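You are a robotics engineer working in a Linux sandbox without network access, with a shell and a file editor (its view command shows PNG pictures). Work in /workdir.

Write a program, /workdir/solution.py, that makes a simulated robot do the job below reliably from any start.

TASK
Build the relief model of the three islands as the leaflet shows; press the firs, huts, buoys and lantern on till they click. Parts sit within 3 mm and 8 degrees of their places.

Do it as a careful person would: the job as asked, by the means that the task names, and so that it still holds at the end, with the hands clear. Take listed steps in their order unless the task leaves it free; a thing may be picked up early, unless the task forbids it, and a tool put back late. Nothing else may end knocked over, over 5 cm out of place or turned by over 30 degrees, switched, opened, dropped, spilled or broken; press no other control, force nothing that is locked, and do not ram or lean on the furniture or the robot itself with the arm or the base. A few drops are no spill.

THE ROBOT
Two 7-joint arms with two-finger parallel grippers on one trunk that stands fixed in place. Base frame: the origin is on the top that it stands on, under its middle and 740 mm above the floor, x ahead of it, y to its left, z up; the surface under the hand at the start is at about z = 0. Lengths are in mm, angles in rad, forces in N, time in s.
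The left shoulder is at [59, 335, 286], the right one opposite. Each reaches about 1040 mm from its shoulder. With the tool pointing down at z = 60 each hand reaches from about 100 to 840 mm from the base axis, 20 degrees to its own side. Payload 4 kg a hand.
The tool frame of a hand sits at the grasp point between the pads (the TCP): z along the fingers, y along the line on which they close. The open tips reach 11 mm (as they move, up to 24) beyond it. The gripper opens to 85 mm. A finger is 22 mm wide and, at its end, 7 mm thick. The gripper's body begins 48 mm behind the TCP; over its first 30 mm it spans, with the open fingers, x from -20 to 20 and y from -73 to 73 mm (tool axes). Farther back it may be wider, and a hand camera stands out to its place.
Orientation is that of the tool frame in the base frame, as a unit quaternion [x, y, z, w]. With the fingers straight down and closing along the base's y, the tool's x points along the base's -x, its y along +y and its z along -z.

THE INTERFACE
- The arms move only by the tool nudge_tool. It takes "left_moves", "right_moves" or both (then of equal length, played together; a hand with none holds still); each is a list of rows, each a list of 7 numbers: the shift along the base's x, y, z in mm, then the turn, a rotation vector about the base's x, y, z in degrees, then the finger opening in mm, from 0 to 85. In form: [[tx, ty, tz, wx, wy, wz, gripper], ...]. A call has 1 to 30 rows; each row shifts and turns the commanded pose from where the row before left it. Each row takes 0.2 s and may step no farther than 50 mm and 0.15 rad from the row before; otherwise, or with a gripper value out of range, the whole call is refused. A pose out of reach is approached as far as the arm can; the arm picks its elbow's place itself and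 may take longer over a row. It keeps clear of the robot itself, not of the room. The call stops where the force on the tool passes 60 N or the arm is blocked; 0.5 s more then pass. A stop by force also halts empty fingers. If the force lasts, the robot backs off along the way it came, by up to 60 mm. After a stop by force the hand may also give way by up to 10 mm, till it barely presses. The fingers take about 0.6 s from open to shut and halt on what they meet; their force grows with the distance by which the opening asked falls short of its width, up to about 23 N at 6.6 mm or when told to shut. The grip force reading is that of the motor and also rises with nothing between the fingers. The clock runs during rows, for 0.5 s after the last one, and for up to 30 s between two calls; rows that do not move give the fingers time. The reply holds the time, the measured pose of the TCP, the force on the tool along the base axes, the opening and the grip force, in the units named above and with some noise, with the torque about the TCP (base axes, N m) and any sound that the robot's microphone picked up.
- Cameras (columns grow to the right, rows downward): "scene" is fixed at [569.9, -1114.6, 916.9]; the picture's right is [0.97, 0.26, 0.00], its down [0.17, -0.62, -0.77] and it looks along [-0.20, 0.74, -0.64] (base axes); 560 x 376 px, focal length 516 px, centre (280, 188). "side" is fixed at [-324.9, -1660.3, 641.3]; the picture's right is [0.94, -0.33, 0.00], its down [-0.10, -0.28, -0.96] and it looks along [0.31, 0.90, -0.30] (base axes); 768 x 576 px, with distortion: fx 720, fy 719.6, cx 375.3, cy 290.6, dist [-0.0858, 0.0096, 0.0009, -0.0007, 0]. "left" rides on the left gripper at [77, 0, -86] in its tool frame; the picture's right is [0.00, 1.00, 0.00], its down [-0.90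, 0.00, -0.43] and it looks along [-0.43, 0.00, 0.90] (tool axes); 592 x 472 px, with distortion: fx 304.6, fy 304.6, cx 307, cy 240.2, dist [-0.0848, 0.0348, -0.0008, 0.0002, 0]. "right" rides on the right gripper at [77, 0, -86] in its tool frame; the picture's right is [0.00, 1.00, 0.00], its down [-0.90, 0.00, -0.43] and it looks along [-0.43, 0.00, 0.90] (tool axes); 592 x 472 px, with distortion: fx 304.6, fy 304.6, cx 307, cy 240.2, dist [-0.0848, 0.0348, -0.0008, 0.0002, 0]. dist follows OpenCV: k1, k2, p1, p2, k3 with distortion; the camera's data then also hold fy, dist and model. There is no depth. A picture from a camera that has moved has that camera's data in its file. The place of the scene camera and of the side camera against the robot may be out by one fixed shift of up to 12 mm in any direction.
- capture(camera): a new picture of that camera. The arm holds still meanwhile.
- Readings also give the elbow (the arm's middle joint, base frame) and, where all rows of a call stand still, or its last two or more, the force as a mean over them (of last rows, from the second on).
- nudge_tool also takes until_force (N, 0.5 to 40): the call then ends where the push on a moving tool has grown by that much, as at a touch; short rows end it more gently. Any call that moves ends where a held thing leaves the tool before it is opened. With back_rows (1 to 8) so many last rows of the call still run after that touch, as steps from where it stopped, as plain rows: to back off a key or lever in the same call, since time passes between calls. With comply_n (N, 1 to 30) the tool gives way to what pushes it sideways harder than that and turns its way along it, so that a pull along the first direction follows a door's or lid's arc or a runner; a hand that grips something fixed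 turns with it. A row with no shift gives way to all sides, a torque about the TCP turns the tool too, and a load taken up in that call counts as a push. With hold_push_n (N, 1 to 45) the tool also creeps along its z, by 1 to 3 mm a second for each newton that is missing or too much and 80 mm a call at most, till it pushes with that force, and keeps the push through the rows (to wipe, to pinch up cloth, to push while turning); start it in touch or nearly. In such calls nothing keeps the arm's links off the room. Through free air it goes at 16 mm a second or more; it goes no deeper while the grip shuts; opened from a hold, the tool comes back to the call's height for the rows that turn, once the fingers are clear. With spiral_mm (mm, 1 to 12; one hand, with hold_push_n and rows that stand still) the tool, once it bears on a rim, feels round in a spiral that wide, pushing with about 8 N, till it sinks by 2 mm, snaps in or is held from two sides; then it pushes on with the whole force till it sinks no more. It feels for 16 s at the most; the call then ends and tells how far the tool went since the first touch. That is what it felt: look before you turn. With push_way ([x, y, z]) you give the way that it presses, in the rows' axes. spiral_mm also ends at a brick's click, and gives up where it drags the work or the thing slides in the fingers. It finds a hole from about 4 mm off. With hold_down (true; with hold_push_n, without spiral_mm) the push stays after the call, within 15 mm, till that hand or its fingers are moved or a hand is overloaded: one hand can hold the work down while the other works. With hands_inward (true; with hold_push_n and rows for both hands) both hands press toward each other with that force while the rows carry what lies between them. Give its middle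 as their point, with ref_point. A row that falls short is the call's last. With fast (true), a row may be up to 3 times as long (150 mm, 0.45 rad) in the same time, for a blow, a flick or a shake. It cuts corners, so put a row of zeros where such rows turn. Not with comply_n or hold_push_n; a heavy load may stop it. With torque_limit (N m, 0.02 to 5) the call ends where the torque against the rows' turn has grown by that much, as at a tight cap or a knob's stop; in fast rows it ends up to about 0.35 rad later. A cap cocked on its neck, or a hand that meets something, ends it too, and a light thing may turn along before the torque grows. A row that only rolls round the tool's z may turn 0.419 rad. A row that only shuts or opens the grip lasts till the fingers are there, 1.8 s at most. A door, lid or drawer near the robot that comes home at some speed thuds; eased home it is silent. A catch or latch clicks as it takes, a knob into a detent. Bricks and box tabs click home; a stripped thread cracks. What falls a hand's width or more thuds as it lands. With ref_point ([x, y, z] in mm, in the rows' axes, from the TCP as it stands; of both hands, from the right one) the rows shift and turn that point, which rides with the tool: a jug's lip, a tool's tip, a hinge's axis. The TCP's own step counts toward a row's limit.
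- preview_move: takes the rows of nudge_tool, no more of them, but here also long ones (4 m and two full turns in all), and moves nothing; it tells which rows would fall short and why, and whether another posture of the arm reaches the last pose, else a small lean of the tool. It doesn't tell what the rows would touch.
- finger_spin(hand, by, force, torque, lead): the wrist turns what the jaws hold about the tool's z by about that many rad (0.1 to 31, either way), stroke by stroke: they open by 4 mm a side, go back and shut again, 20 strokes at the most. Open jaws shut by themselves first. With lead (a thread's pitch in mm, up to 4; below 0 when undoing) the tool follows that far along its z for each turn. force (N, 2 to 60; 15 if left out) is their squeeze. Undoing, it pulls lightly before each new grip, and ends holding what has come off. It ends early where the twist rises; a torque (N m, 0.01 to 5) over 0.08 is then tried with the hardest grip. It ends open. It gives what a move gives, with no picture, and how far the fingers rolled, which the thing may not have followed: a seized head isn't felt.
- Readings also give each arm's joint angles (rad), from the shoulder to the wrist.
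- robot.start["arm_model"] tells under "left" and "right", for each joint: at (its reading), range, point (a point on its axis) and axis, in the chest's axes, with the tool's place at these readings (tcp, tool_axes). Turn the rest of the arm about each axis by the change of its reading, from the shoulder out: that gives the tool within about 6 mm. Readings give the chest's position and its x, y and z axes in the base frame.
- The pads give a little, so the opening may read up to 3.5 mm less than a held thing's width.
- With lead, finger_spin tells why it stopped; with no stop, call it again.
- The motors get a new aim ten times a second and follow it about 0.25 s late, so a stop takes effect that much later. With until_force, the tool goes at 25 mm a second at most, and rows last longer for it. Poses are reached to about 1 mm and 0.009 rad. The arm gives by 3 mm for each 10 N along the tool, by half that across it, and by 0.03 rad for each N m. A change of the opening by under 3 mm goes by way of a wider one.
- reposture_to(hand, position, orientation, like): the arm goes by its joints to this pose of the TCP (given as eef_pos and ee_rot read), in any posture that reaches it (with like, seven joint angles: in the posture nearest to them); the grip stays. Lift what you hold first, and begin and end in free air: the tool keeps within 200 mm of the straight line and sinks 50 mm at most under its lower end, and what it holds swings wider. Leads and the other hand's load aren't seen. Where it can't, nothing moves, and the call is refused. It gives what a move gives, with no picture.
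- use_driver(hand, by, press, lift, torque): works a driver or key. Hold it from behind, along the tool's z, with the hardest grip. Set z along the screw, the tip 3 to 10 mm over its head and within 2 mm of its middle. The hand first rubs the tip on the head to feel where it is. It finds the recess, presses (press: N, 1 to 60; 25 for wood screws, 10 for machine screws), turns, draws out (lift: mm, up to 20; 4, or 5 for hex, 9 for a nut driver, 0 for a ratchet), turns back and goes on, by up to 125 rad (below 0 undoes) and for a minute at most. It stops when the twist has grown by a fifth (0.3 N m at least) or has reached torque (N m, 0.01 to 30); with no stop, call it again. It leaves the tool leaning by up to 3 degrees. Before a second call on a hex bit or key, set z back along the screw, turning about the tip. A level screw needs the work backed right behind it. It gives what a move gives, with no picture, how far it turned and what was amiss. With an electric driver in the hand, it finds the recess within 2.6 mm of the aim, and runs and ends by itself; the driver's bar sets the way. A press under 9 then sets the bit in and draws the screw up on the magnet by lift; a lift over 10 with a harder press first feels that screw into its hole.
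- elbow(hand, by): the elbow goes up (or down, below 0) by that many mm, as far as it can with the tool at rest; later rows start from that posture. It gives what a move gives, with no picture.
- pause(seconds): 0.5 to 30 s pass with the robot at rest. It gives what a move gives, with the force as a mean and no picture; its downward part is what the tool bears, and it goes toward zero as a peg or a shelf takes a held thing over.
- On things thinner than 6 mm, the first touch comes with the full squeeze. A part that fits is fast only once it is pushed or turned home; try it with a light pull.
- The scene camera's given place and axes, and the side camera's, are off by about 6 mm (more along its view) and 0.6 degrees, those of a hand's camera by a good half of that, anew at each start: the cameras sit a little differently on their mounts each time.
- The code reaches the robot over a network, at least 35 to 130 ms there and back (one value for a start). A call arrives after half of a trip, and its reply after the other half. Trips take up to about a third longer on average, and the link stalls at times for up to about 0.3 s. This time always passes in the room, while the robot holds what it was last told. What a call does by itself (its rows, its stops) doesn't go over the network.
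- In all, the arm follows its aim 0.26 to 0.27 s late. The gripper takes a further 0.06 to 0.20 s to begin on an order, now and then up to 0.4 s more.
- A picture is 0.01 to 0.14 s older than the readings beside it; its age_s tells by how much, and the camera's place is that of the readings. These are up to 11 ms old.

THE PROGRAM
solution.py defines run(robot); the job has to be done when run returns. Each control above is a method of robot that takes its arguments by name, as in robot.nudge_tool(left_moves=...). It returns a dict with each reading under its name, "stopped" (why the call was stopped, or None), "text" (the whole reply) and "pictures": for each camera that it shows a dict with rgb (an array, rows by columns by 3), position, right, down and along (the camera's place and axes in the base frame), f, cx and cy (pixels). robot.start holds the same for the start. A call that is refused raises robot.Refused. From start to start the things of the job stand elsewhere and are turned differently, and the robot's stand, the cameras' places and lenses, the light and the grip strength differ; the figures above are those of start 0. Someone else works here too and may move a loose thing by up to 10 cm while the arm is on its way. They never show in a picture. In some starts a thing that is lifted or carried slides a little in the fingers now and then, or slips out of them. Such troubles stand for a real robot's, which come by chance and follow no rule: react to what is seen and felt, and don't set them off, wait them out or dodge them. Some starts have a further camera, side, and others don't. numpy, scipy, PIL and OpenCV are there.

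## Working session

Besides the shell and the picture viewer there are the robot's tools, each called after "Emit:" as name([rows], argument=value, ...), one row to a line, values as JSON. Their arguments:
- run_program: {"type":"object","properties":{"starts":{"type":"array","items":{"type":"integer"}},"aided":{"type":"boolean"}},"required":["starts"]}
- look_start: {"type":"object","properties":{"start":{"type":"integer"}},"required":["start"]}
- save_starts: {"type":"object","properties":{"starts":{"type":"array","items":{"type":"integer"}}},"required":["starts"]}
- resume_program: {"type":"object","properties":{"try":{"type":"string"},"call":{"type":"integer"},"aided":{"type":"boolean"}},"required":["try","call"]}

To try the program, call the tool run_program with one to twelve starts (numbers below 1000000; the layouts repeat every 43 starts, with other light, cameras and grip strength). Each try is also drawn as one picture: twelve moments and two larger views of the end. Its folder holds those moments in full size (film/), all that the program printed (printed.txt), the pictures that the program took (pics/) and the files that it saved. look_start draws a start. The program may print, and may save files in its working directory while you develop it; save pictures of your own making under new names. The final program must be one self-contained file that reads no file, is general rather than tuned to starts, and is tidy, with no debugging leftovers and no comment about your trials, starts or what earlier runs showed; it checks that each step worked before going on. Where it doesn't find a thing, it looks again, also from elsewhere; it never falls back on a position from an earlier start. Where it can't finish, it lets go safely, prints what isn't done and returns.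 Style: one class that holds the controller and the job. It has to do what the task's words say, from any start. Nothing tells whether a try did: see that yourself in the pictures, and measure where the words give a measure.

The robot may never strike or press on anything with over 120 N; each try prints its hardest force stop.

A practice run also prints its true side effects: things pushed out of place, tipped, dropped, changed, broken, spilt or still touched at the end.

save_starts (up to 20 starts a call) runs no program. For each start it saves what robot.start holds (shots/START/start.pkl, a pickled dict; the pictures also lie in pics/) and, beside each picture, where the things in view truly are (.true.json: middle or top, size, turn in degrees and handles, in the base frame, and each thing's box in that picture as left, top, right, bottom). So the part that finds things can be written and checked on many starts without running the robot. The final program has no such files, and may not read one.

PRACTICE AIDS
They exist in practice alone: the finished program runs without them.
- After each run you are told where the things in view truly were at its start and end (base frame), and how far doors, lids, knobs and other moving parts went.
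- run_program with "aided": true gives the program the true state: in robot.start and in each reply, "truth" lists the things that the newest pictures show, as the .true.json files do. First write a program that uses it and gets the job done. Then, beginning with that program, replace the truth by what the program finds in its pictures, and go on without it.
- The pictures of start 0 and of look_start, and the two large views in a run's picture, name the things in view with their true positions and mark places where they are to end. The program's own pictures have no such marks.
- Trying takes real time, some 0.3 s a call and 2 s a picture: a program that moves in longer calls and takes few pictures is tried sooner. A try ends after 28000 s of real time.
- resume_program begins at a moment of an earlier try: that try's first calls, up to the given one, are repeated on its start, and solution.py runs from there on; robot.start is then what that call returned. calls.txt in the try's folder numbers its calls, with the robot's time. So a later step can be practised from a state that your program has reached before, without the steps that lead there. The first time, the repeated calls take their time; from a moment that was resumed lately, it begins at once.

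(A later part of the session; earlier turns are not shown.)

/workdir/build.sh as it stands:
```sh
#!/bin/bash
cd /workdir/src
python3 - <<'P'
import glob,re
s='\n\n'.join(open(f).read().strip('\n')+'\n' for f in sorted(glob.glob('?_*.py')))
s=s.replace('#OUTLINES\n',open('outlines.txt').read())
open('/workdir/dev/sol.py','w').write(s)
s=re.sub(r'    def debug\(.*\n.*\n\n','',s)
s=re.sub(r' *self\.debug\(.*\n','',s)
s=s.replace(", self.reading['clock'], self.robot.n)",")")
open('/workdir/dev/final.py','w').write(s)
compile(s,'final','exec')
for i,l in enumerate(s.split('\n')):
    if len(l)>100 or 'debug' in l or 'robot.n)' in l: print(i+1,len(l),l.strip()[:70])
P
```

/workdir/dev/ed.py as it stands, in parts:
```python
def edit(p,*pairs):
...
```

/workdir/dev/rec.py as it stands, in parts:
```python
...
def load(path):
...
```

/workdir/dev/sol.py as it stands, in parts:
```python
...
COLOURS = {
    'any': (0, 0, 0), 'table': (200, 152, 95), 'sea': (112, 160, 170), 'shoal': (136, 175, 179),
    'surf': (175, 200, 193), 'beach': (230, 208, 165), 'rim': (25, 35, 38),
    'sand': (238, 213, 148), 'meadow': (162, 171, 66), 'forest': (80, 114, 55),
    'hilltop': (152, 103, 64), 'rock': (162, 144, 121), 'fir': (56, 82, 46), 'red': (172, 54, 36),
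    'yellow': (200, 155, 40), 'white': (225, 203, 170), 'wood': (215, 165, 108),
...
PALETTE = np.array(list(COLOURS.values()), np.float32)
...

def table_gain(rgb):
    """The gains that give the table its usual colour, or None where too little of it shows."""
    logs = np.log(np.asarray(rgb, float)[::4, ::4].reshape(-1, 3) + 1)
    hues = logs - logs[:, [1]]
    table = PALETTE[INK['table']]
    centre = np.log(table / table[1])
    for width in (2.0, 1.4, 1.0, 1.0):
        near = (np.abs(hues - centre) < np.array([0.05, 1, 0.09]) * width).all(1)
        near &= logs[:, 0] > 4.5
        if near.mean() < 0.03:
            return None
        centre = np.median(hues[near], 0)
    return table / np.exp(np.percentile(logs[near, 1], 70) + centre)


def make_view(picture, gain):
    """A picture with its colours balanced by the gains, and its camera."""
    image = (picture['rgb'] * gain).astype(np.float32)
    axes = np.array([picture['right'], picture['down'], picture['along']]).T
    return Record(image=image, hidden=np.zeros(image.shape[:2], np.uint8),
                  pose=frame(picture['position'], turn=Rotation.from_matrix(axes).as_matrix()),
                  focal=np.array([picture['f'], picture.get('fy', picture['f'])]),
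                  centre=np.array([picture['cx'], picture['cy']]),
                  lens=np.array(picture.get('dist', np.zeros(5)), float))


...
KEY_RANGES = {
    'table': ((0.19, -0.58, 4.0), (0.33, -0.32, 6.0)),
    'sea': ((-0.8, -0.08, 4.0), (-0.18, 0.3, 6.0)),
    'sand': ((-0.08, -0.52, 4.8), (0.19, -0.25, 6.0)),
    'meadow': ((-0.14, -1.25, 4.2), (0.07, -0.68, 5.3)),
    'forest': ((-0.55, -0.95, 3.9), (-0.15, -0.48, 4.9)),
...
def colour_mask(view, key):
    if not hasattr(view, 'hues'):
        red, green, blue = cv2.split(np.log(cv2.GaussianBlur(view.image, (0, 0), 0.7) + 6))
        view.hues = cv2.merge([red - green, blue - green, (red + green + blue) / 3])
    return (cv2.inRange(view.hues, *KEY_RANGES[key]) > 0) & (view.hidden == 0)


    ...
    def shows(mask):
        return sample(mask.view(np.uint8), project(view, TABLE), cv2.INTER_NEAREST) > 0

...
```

```bash
cd /workdir/dev; cat cl.py; cat devrun.py; cat wrap.sh; grep -n "PALETTE\|INK\b" -A12 ../src/b_kit.py | sed -n 1,50p
```

```text
"""case loader: cases(run, tag) -> list of (tag,call,bytes); open_case(run,entry) -> (builder, record)"""
from vt import *
import sol,io,functools
from calls import light
SH={k:make_part(k) for k in dict.fromkeys(s[0] for s in STEPS)}; BS,PS=make_board()
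@functools.lru_cache(None)
def GR(): return {k:make_grasps(s) for k,s in SH.items()}
@functools.lru_cache(2)
def LOG(run): return light(run)
def cases(run,tag=None,lo=0,hi=1e9):
    out=[]
    with open('/workdir/runs/'+run+'/cases.pkl','rb') as f:
        while True:
            try: e=pickle.load(f)
            except Exception: break
            if (tag is None or e[0]==tag) and lo<=e[1]<=hi: out.append(e)
    return out
def open_case(run,e,images=True):
    class U(pickle.Unpickler):
        def persistent_load(s,p):
            if p[0]=='shape': return SH.get(p[1],BS)
            v=Record(**p[1])
            if images:
                rep=LOG(run)[v.n][2]; pic=rep['pictures'][v.hand]
                rgb=cv2.imdecode(pic['rgb'],1) if pic['rgb'].ndim<3 else pic['rgb']
                v.image=(rgb*v.gain).astype(np.float32); v.hidden=np.zeros(v.image.shape[:2],np.uint8); hide_fingers(v,v.tool,v.width)
            return v
    d=U(io.BytesIO(e[2])).load()
    b=sol.ReliefBuilder.__new__(sol.ReliefBuilder); vars(b).update(d.pop('state')); b.debug=lambda *a:None
    b.shapes=SH; b.board_shape,b.peg_shape=BS,PS; b.setbacks=(RuntimeError,); b.grasps=GR(); b.unknown=None
    b.bare=np.unpackbits(b.bare)[:TABLE[...,0].size].reshape(TABLE.shape[:2]).astype(bool)
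    for a in b.arms: vars(a).setdefault('reluctance',2.0); vars(a).setdefault('source',None)
    old=b.steps; b.steps=[make_step(*s) for s in STEPS]
    for s,o in zip(b.steps,old): s.done=o.done
    return b,Record(**d)
def cropv(v,pt,r,out=250):
    c=project(v,np.array(pt,float)); size=r*v.focal[0]/np.linalg.norm(v.pose[:3,3]-pt); z=out/2/size
    A=np.array([[z,0,-(c[0]-size)*z],[0,z,-(c[1]-size)*z]])
    return cv2.warpAffine(np.clip(v.image,0,255).astype(np.uint8),A,(out,out),flags=cv2.INTER_CUBIC)
import sys,time,pickle,builtins,os,traceback,json,io
import numpy as np
import sol
from rec import Rec,load
class P(pickle.Pickler):
    def persistent_id(s,o):
        if type(o) is sol.Record:
            if hasattr(o,'vertices'): return ('shape',getattr(o,'kind',None))
            if hasattr(o,'image'): return ('view',{k:v for k,v in vars(o).items() if k not in('image','hidden','hues')})
class Faulty(sol.ReliefBuilder):
    rate=0; todo=None; cases=None
    def dump(s,tag,**k):
        if s.cases is None: return
        d={a:v for a,v in vars(s).items() if a not in('robot','setbacks','shapes','grasps','rng','board_shape','peg_shape','cases','unknown')}
        d['reading']={a:v for a,v in s.reading.items() if a not in('pictures','text')}; d['bare']=np.packbits(s.bare)
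        f=io.BytesIO(); P(f).dump(dict(state=d,**k)); pickle.dump((tag,s.robot.n,f.getvalue()),s.cases); s.cases.flush()
    def look(s,arm,picture=None):
        v=super().look(arm,picture); v.n=0 if picture else s.robot.n; v.hand=arm.hand; v.width=s.width(arm); return v
    def num(s,step): return [i for i,x in enumerate(s.steps) if x is step][0]
    def check_grip(s,arm,view): s.dump('grip',views=[view],hand=arm.hand); return super().check_grip(arm,view)
    def confirm(s,part,view): s.dump('confirm',views=[view],part=part); return super().confirm(part,view)
    def height_seen(s,view,step): s.dump('seen',views=[view],step=s.num(step)); return super().height_seen(view,step)
    def take_stock(s,view,*a,**k): s.dump('stock',views=[view]); return super().take_stock(view,*a,**k)
    def choose(s,step): s.dump('choose',step=s.num(step)); return super().choose(step)
    def put_down(s,arm,step): s.dump('down',hand=arm.hand,step=s.num(step)); return super().put_down(arm,step)
    def travel(s,arm,goal,joints):
        try: return super().travel(arm,goal,joints)
        except s.setbacks as e: s.dump('way',hand=arm.hand,goal=goal,joints=joints,why=str(e)); raise
    def put_on(s,arm,step):
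        if not hasattr(step,'hit'):
            step.hit=1
            if s.rng.random()<s.rate: s.todo=s.rng.random()**.6
        try: super().put_on(arm,step)
        finally: s.todo=None
    def follow(s,arm,poses,**o):
        if s.todo is not None and arm.load and not o and len(poses)>4:
            k=int(s.todo*(len(poses)-2))+1; s.todo=None
            a=max(k-10,0)
            if a: super().follow(arm,poses[:a])
            way=[arm.aim,*poses[a:k+2]]
            rows=[np.r_[(b-c)[:3,3],np.degrees(sol.spin_vector(b[:3,:3]@c[:3,:3].T)),0 if i<len(way)-4 else min(arm.load.width+14,85)].tolist() for i,(c,b) in enumerate(zip(way,way[1:]))]
            ld,arm.load=arm.load,None
            s.take_reply(arm,s.robot.nudge_tool(**{arm.hand+'_moves':rows}),way[-1]); arm.load=ld
            s.debug('INJECT',arm.aim[:3,3])
            super().follow(arm,[arm.aim]*2)
        return super().follow(arm,poses,**o)
def number(start):
    for k,v in json.load(open('/workdir/dev/starts.json')).items():
        if np.abs(np.array(v)-start['left_eef_pos']).max()<.6: return int(k)
def make(r,inject):
    n=number(r.start)
    b=Faulty(r); b.rate=inject.get(n,inject.get('all',0)); b.rng=np.random.default_rng(inject.get('seed',0)*100+int(abs(sum(r.start['left_eef_pos']))*10)); return b
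MV,LOC=sol.make_view,sol.locate
def run(robot,inject={},resume=None):
    r=Rec(robot,load('/workdir/runs/'+resume[0]),resume[1]) if resume else Rec(robot)
    t=time.time(); c=time.process_time(); said=[]
    open('sol_used.py','w').write(open(sol.__file__).read())
    def both(*a,**k):
        builtins.print(*a,file=r.trace)
        if 'file' not in k: said.append(' '.join(map(str,a)))
    def mv(p,g): v=MV(p,g); v.gain=g; return v
    def loc(views,shape,things,spot):
        m=LOC(views,shape,things,spot); b.dump('locate',views=views,kind=shape.kind,spot=spot,pose=m.pose,score=m.score); return m
    sol.print=both; sol.make_view=mv; sol.locate=loc
    import signal
    class TooLong(BaseException): pass
    def stop(*a): raise TooLong('cpu cap')
    try: signal.signal(signal.SIGVTALRM,stop); signal.setitimer(signal.ITIMER_VIRTUAL,1500)
    except Exception as e: both('no cap',e)
    try: b=make(r,inject); b.cases=open('cases.pkl','wb'); b.build()
    except (Exception,TooLong):
        traceback.print_exc(file=r.trace); said.append(traceback.format_exc()[-300:])
    print(sum('Setback' in x for x in said),'setbacks;',said[-1],'real',round(time.time()-t),'cpu',round(time.process_time()-c))
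def from_state(robot,run_,call,last=20):
    import cl
    def mk(r,inject):
        b0,d=cl.open_case(run_,cl.cases(run_,None,call)[0],False)
        b=Faulty.__new__(Faulty); vars(b).update(vars(b0)); del b.debug
        b.robot=r; b.reading=r.start; b.rate=0; b.rng=np.random.default_rng(0); b.setbacks=(RuntimeError,ValueError,r.Refused)
        b.get_ready=None; del b.get_ready; Faulty.get_ready=lambda s:None; b.steps=b.steps[:last]
        return b
    globals()['make']=mk; run(robot)
cat > /workdir/solution.py <<X
import sys; sys.path.insert(0,'/workdir/dev'); import sol,devrun
def run(robot): devrun.run(robot,$1)
X
14:INK = {name: number for number, name in enumerate(COLOURS)}
15:PALETTE = np.array(list(COLOURS.values()), np.float32)
16-WARM_SHADE = np.array([0.13, -0.03, -0.2], np.float32)
17-
18-BOARD_SIZE = (280.0, 190.0)
19-BOARD_FEET = 2.8
20-BOARD_TOP = 18.0
21-LAYER_HEIGHT = 11.0
22-# Islands, buoys and boats on the board: x, y and heading of each; then x and height of its pegs.
23-SITES = {
24-    'long': ((-54.76, 44.23, 9.95), ((-18, 53), (18, 53), (64, 31))),
25-    'round': ((87.25, -13.29, 62.0), ((-12.5, 31), (12.5, 86))),
26-    'oval': ((-67.15, -50.02, -8.05), ((-20, 31), (20, 31))),
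27-    'yellow buoy': ((117.95, -74.0, 0.0), ((0, 9),)),
--
125:        samples += [(a + (b - a) * (k + 0.5) / count, unit(b - a), face, other, INK[inner],
126:                     INK[outer], crease) for k in range(count)]
127-    names = ('points', 'tangents', 'face', 'other', 'inner', 'outer', 'crease')
128-    vertices = np.vstack(corners)
129-    return Record(
130-        vertices=vertices, starts=np.cumsum([0] + [len(c) for c in corners]), normals=normals,
131:        centres=np.array([c.mean(0) for c in corners]), inks=[INK[face[1]] for face in faces],
132-        ranks=np.array([rank for rank, piece in enumerate(pieces) for _ in piece]),
133-        edges=Record(**dict(zip(names, map(np.array, zip(*samples))))),
134-        low=vertices.min(0), high=vertices.max(0), middle=(vertices.min(0) + vertices.max(0)) / 2)
135-
136-
137-def skin(outline, low, high, spacing=4.0):
138-    """Points on the walls and the top of a prism, as an obstacle."""
139-    outline = np.asarray(outline, np.float32)
140-    inside = lattice(*(np.arange(a, b, spacing) for a, b in
141-                       zip(outline.min(0), outline.max(0))), high).reshape(-1, 3)
142-    inside = inside[[cv2.pointPolygonTest(outline, (x, y), False) > 0 for x, y, _ in inside]]
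143-    heights = np.linspace(high, low, int((high - low) // (2 * spacing)) + 2)
```

```bash
cd /workdir/dev; ls ../runs/029_start227 ../runs/029_start227/pics | head -40; head -30 ../runs/029_start227/trace.txt; cat pp.py
```

```text
../runs/029_start227:
calls.txt
cases.pkl
film
film.png
log.pkl
pics
printed.txt
sol_used.py
solution.py
trace.txt

../runs/029_start227/pics:
000_left.json
000_left.png
000_right.json
000_right.png
000_scene.json
000_scene.png
000_side.json
000_side.png
008_right.json
008_right.png
011_right.json
011_right.png
014_right.json
014_right.png
017_right.json
017_right.png
019_right.json
019_right.png
022_right.json
022_right.png
024_right.json
024_right.png
027_right.json
027_right.png
029_right.json
029_right.png
032_right.json
    STEP long sand 50.80 24
    confirm 0.67 1.00 [ 1.2  1.  -0. ] 0.55
    plan right seat 1.94 [17.   1.4 22.3] 0.00 0.00 [ 349.1 -979.8    5.5] 0.95
    pick [ 0.  -0.6  0.7] -0.59
    grip 0.51 [-0.3 -0.3 -0.1] 0.57 [-0.4 -0.3  0.1] 0.44 0.00
    board 0.42 0.41 [-0.3  0.3] -0.00
    put down 2.87 [ 308.5 -980.3    0. ] 0.00 0.11
    board 0.72 0.93 [0.  0.2] 0.02
Setback: the board is not where it was. 90.8 41
    confirm 0.78 1.00 [ 0.5 -0.3  0. ] 0.50
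    plan right seat 5.28 [17.   1.4 22.3] 0.00 0.00 [ 300.5 -995.3    5.5] 0.95
    pick [ 0.  -0.  -0.4] -0.59
    grip 0.63 [ 0.1 -0.2 -0.1] 0.65 [ 0.  -0.2 -0.1] 0.28 0.00
    board 0.62 0.35 [-0.1  0.1] -0.04
    feel [ 1.  -0.2 -0.1] [ 3.5  2.1 -2.4] (np.False_, np.False_, True) [-0.3  0.2 -0.8]
    low 0.18 [ 0.1 -0.1] [-0.6  0.1  0.8] 
    board 0.65 0.57 [ 0.1 -0.3] 0.01
    seen 0.60 1.00 [-0.   0.1 -0.2]
    STEP oval sand 127.90 58
    board 0.76 0.68 [-0.1 -0.1] 0.02
    examine [ 701.6 -470.7   18. ] 0.08 0.99 [ 755.1 -500.8   53.1] 96.96
    examine [ 507.2 -380.7   18. ] 0.05 0.96 [ 447.2 -439.1   26.8] 31.74
    board 0.64 0.65 [-0.1  0.4] 0.00
    examine [ 484.3 -597.3   18. ] 0.61 1.00 [ 487.3 -554.7    5.1] 0.12
Setback: no hand can take the oval sand. 205.5 83
    examine [ 557.8 -553.1   18. ] 0.21 1.00 [ 600.8 -523.4   29.9] 32.46
    examine [ 657.4 -496.7   18. ] 0.12 1.00 [ 704.9 -507.9   47. ] 85.51
    examine [ 517.9 -629.5   18. ] 0.19 1.00 [ 574.8 -571.6   16.2] 169.41
    examine [ 688.  -372.7   18. ] 0.21 1.00 [ 742.1 -317.    32.3] 76.72
    examine [ 371.2 -655.3   18. ] 0.29 1.00 [ 388.7 -671.3   29.7] 107.93
import sys,cv2,numpy as np,glob
fs=[glob.glob('/workdir/runs/%s/pics/%03d_*.png'%(sys.argv[1],int(n)))[0] for n in sys.argv[2:]]
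ims=[cv2.imread(f) for f in fs]
for i,n in zip(ims,sys.argv[2:]): cv2.putText(i,n,(5,20),0,.7,(255,255,255),2)
while len(ims)%3: ims.append(0*ims[0])
cv2.imwrite('/workdir/view/a.png',np.vstack([np.hstack(ims[k:k+3]) for k in range(0,len(ims),3)]))
```

```bash
cd /workdir/dev; sed -n 1,17p ../src/b_kit.py; ls ../runs/029_start227/pics | grep png | head -30 | tr '\n' ' '; python3 pp.py 029_start227 8 14 17 22 27 32
```

```text
# ---------------------------------------------------------------- the kit

# Red, green and blue, in a picture that is balanced on the colour of the table.
COLOURS = {
    'any': (0, 0, 0), 'table': (200, 152, 95), 'sea': (112, 160, 170), 'shoal': (136, 175, 179),
    'surf': (175, 200, 193), 'beach': (230, 208, 165), 'rim': (25, 35, 38),
    'sand': (238, 213, 148), 'meadow': (162, 171, 66), 'forest': (80, 114, 55),
    'hilltop': (152, 103, 64), 'rock': (162, 144, 121), 'fir': (56, 82, 46), 'red': (172, 54, 36),
    'yellow': (200, 155, 40), 'white': (225, 203, 170), 'wood': (215, 165, 108),
    'thatch': (180, 128, 53), 'slate': (80, 71, 61), 'orange': (205, 116, 48),
    'purple': (118, 80, 114),
}
INK = {name: number for number, name in enumerate(COLOURS)}
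PALETTE = np.array(list(COLOURS.values()), np.float32)
WARM_SHADE = np.array([0.13, -0.03, -0.2], np.float32)

000_left.png 000_right.png 000_scene.png 000_side.png 008_right.png 011_right.png 014_right.png 017_right.png 019_right.png 022_right.png 024_right.png 027_right.png 029_right.png 032_right.png 036_right.png 044_right.png 055_right.png 059_right.png 067_right.png 077_right.png 080_right.png 085_right.png 087_right.png 089_right.png 092_right.png 095_right.png 097_right.png 1001_right.png 1005_right.png 100_right.png 
```

View /workdir/view/a.png

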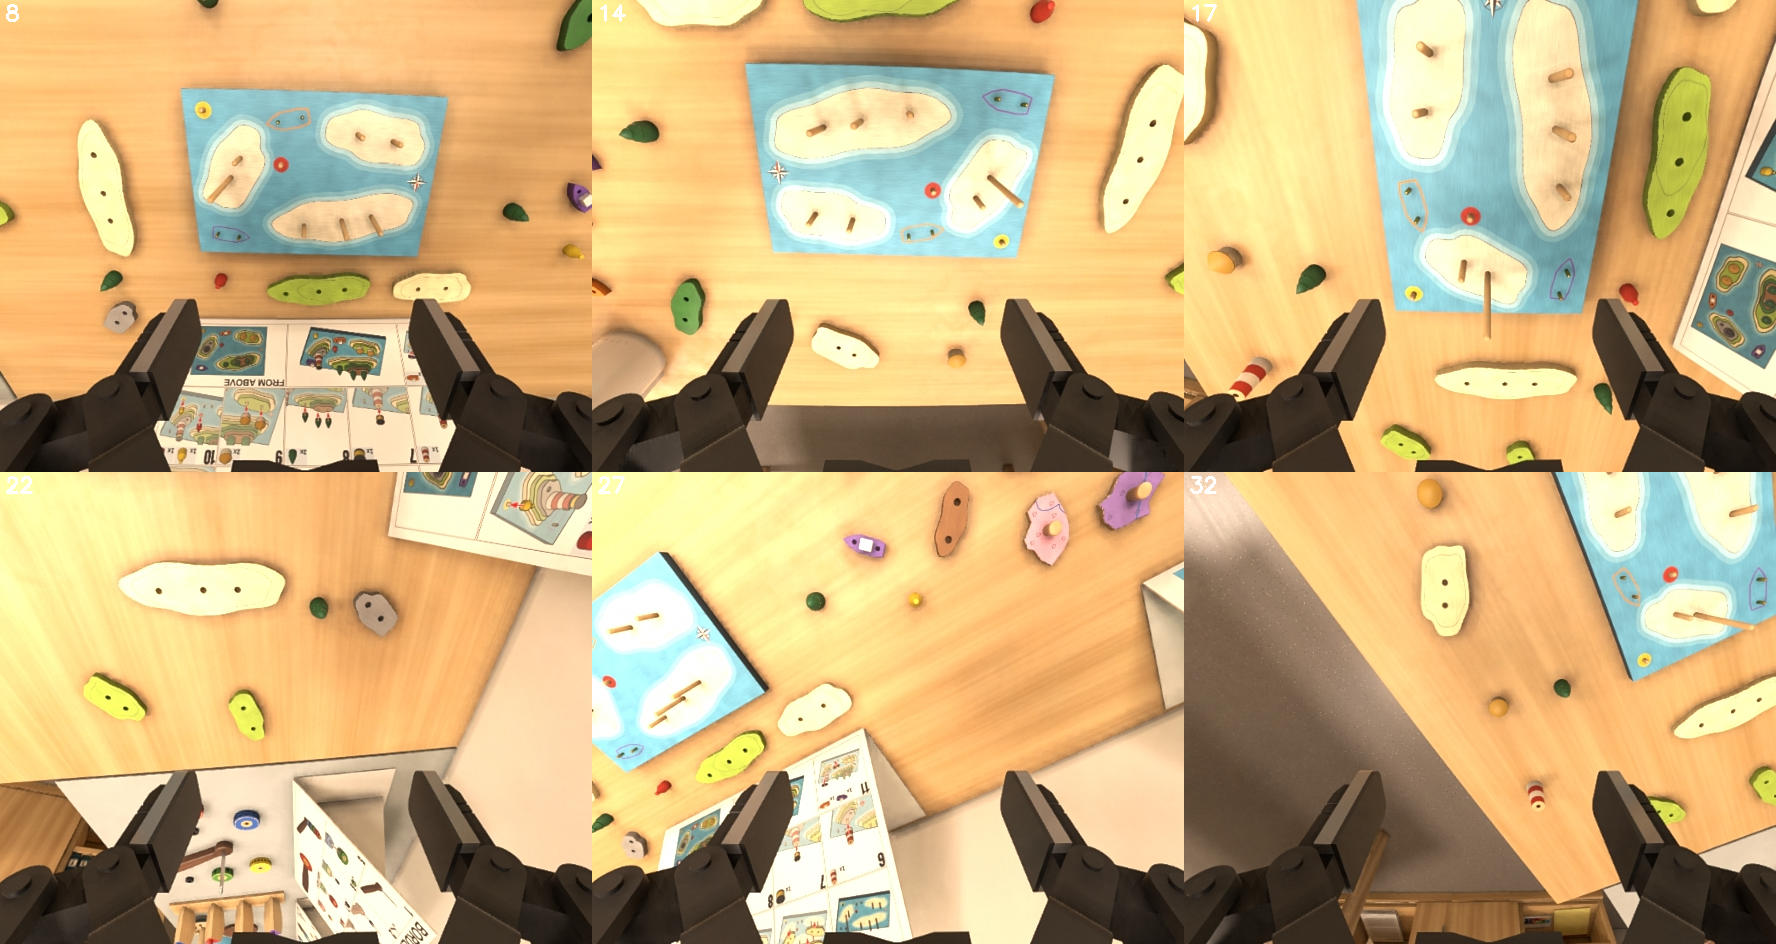

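```bash
cd /workdir/dev; python3 - <<'P'
import cv2,numpy as np
def L(n): return cv2.imread(f'../runs/029_start227/pics/{n:03d}_right.png')[...,::-1]
im=L(27)
print('table',[tuple(cv2.blur(im,(5,5))[y,x].tolist()) for x,y in [(400,260),(330,200),(250,150),(150,60),(60,30),(10,10)]])
print('sand',cv2.blur(im,(5,5))[235,222],'beach',im[130,50],'sea',im[200,150])
im=L(22)
print('table',[tuple(cv2.blur(im,(5,5))[y,x].tolist()) for x,y in [(450,150),(330,200),(250,30),(100,100),(30,100),(10,10)]])
print('sand',im[105,180],im[105,260])
im=L(14)
print('table',[tuple(cv2.blur(im,(5,5))[y,x].tolist()) for x,y in [(300,40),(300,300),(200,390),(500,300)]])
print('sand',im[340,235],im[130,550],'beach',im[105,250], im[215,240])
im=L(32)
print('table',[tuple(cv2.blur(im,(5,5))[y,x].tolist()) for x,y in [(300,40),(350,260),(200,100)]])
print('sand',im[90,260])
for n in (8,14,17,22,27,32):
    im=L(n); print(n,(im>=252).mean((0,1)).round(2), np.bincount(im[...,0].ravel())[240:])
P
```

```text
table [(252, 182, 107), (255, 214, 134), (255, 239, 156), (254, 243, 161), (255, 255, 167), (255, 255, 175)]
sand [255 255 218] beach [255 254 254] sea [169 234 242]
table [(255, 194, 117), (255, 190, 115), (255, 215, 141), (254, 240, 154), (255, 244, 160), (254, 254, 173)]
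sand [254 254 228] [253 253 194]
table [(195, 141, 88), (254, 234, 155), (255, 224, 144), (255, 220, 137)]
sand [255 255 218] [255 255 203] beach [255 249 188] [253 254 220]
table [(255, 205, 134), (254, 192, 119), (255, 202, 128)]
sand [254 253 172]
8 [0.36 0.02 0.  ] [ 1819  1892  2004  1963  1822  1855  1710  1833  2020  2005  2321  2428
  3132  6993 21594 68944]
14 [0.54 0.09 0.01] [   578    581    612    606    669    642    707    720    780    949
    986   1312   3297  12220  33372 102309]
17 [0.46 0.08 0.  ] [  881   935   975   935   922   940  1002  1045  1058  1132  1208  1405
  2562  9349 28430 89098]
22 [0.57 0.1  0.  ] [  1425   1467   1625   1734   1797   1892   2102   2184   2372   2483
   2661   2802   4091  12278  34860 108695]
27 [0.59 0.18 0.06] [  1422   1481   1545   1500   1556   1609   1669   1827   1977   1963
   2096   2299   3852  12628  35863 113603]
32 [0.36 0.06 0.  ] [ 1461  1474  1487  1461  1398  1458  1481  1549  1498  1554  1770  2004
  2772  7888 22410 66408]
```

```bash
cd /workdir/dev; cp -r ../src /tmp/src_before_highlights; python3 - <<'P'
from ed import edit
edit('c_vision.py',
('''def table_gain(rgb):
    """The gains that give the table its usual colour, or None where too little of it shows."""
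    logs = np.log(np.asarray(rgb, float)[::4, ::4].reshape(-1, 3) + 1)
    hues = logs - logs[:, [1]]
''','''BRIGHTEST = 251


def table_gain(rgb):
    """The gains that give the table its usual colour, or None where too little of it shows."""
    pixels = np.asarray(rgb, float)[::4, ::4].reshape(-1, 3)
    logs, clipped = np.log(pixels + 1), pixels[:, 0] > BRIGHTEST
    hues = logs - logs[:, [1]]
'''),
('''        near = (np.abs(hues - centre) < np.array([0.05, 1, 0.09]) * width).all(1)
        near &= logs[:, 0] > 4.5
''','''        alike = np.abs(hues - centre) < np.array([0.05, 1, 0.09]) * width
        near = alike.all(1) & (logs[:, 0] > 4.5) & ~clipped
'''),
('''    return table / np.exp(np.percentile(logs[near, 1], 70) + centre)
''','''    return table / np.exp(np.percentile(logs[near | clipped & alike[:, 2], 1], 70) + centre)


def restore_highlights(rgb, clipped):
    """Raises the clipped channels of pixels to those of the colours that suit the other ones."""
    excess, cut = np.log((rgb[:, None] + 1) / PALETTE[1:]), clipped[:, None]
    shade = (excess * ~cut).sum(2, keepdims=True) / np.maximum((~cut).sum(2, keepdims=True), 1)
    misfit = np.where(cut, np.maximum(excess - shade, 0), excess - shade)
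    cost = ((misfit / 0.06) ** 2).sum(2, keepdims=True) + (shade / 0.2) ** 2
    weights = np.exp(cost.min(1, keepdims=True) - cost)
    lack = (np.maximum(shade - excess, 0) * weights).sum(1) / weights.sum(1)
    return rgb * np.exp(lack * clipped)
'''),
('''    image = (picture['rgb'] * gain).astype(np.float32)
''','''    image, clipped = (picture['rgb'] * gain).astype(np.float32), picture['rgb'] > BRIGHTEST
    glaring = clipped.any(2)
    image[glaring] = restore_highlights(image[glaring], clipped[glaring])
'''))
P
cd ..; ./build.sh; cd dev; cat vt.py | head -20
python3 - <<'P'
import re
s=open('cl.py').read()
s=s.replace("v.image=(rgb*v.gain).astype(np.float32);","v.raw=rgb; v.image=(rgb*v.gain).astype(np.float32); c=rgb>sol.BRIGHTEST; g=c.any(2); v.image[g]=sol.restore_highlights(v.image[g],c[g]);")
open('cl.py','w').write(s)
P
python3 - <<'P'
import cv2,numpy as np,json,time
from sol import *
ims=[];ms=[]
ns=(8,14,17,22,27,32,36,44,55)
def L(n):
    p=json.load(open(f'../runs/029_start227/pics/{n:03d}_right.json')); p['rgb']=cv2.imread(f'../runs/029_start227/pics/{n:03d}_right.png')[...,::-1]; return p
gs=[table_gain(L(n)['rgb']) for n in ns]; print(gs); u=np.median([g for g in gs if g is not None],0)
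print(L(8).keys())
for n,g in zip(ns,gs):
    e=1 if g is None else np.clip((g/u).mean(),.87,1.15)
    t=time.time(); v=make_view(L(n),u*e); print(round(time.time()-t,2),end=' ')
    ims.append(np.clip(v.image*.9,0,255).astype(np.uint8))
    m=np.zeros_like(ims[-1])
    for k in KEY_RANGES: m[colour_mask(v,k)]=COLOURS[k] if k!='table' else (90,60,30)
    ms.append(m)
for nm,a in(('a',ims),('b',ms)): cv2.imwrite(f'../view/{nm}.png',np.vstack([np.hstack(a[k:k+3]) for k in(0,3,6)])[...,::-1])
P
```

```text
import sys,time; sys.path.insert(0,'/workdir/dev')
from cam import grid,save,pickle
from sol import *
np.set_printoptions(precision=2,suppress=True,linewidth=170)
NOM=frame((76.64,0,-86.2),turn=Rotation.from_matrix(np.array([[0,1,0],[-.9032,0,-.4293],[-.4293,0,.9032]]).T).as_matrix())
MOUNT=NOM@frame((2.568,-.6,-2.387),turn=spin(np.array([.677,6.02,.333])*1e-3))
def mv(p):
    g=table_gain(p['rgb']); return make_view(p,np.ones(3) if g is None else g)
def shot(s):
    v=mv(s['pic']); h=s['hand']
    v.tool=frame(s['read'][h+'_eef_pos'],turn=(v.pose@inverse(NOM))[:3,:3]); v.pose=v.tool@MOUNT; v.width=s['read'][h+'_width']; return v
def overlay(v,shape,pose,size=None,zoom=4,hidden=None,text='',out=None):
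    c=project(v,apply(pose,shape.middle)); uv=project(v,apply(pose,shape.vertices))
    size=size or int(np.abs(uv-c).max()+8); zoom=(out or 300)/(2*size)
    A=np.array([[zoom,0,-(c[0]-size)*zoom],[0,zoom,-(c[1]-size)*zoom]])
    im=cv2.warpAffine(np.clip(v.image,0,255).astype(np.uint8),A,(out or 300,)*2,flags=cv2.INTER_CUBIC)
    e=visible_edges(v,shape,pose,True)
    if len(e.points)>0:
        trace_edges(e,2)
        for p,f,w in zip(e.pixels,e.found,e.weights):
[array([0.75229869, 0.78350515, 0.80534078]), array([0.65919578, 0.68468468, 0.6750932 ]), array([0.68006455, 0.71028037, 0.73187674]), array([0.66436252, 0.70046083, 0.72434018]), array([0.67080515, 0.70697674, 0.73493118]), array([0.73273798, 0.75621891, 0.75192221]), array([0.70731707, 0.74146341, 0.74427199]), array([0.64440994, 0.67857143, 0.69709565]), array([0.70590555, 0.73429952, 0.73330183])]
dict_keys(['position', 'right', 'down', 'along', 'f', 'cx', 'cy', 'fy', 'dist', 'model', 'age_s', 'rgb'])
0.39 0.4 0.29 0.38 0.4 0.24 0.31 0.28 0.31 
```

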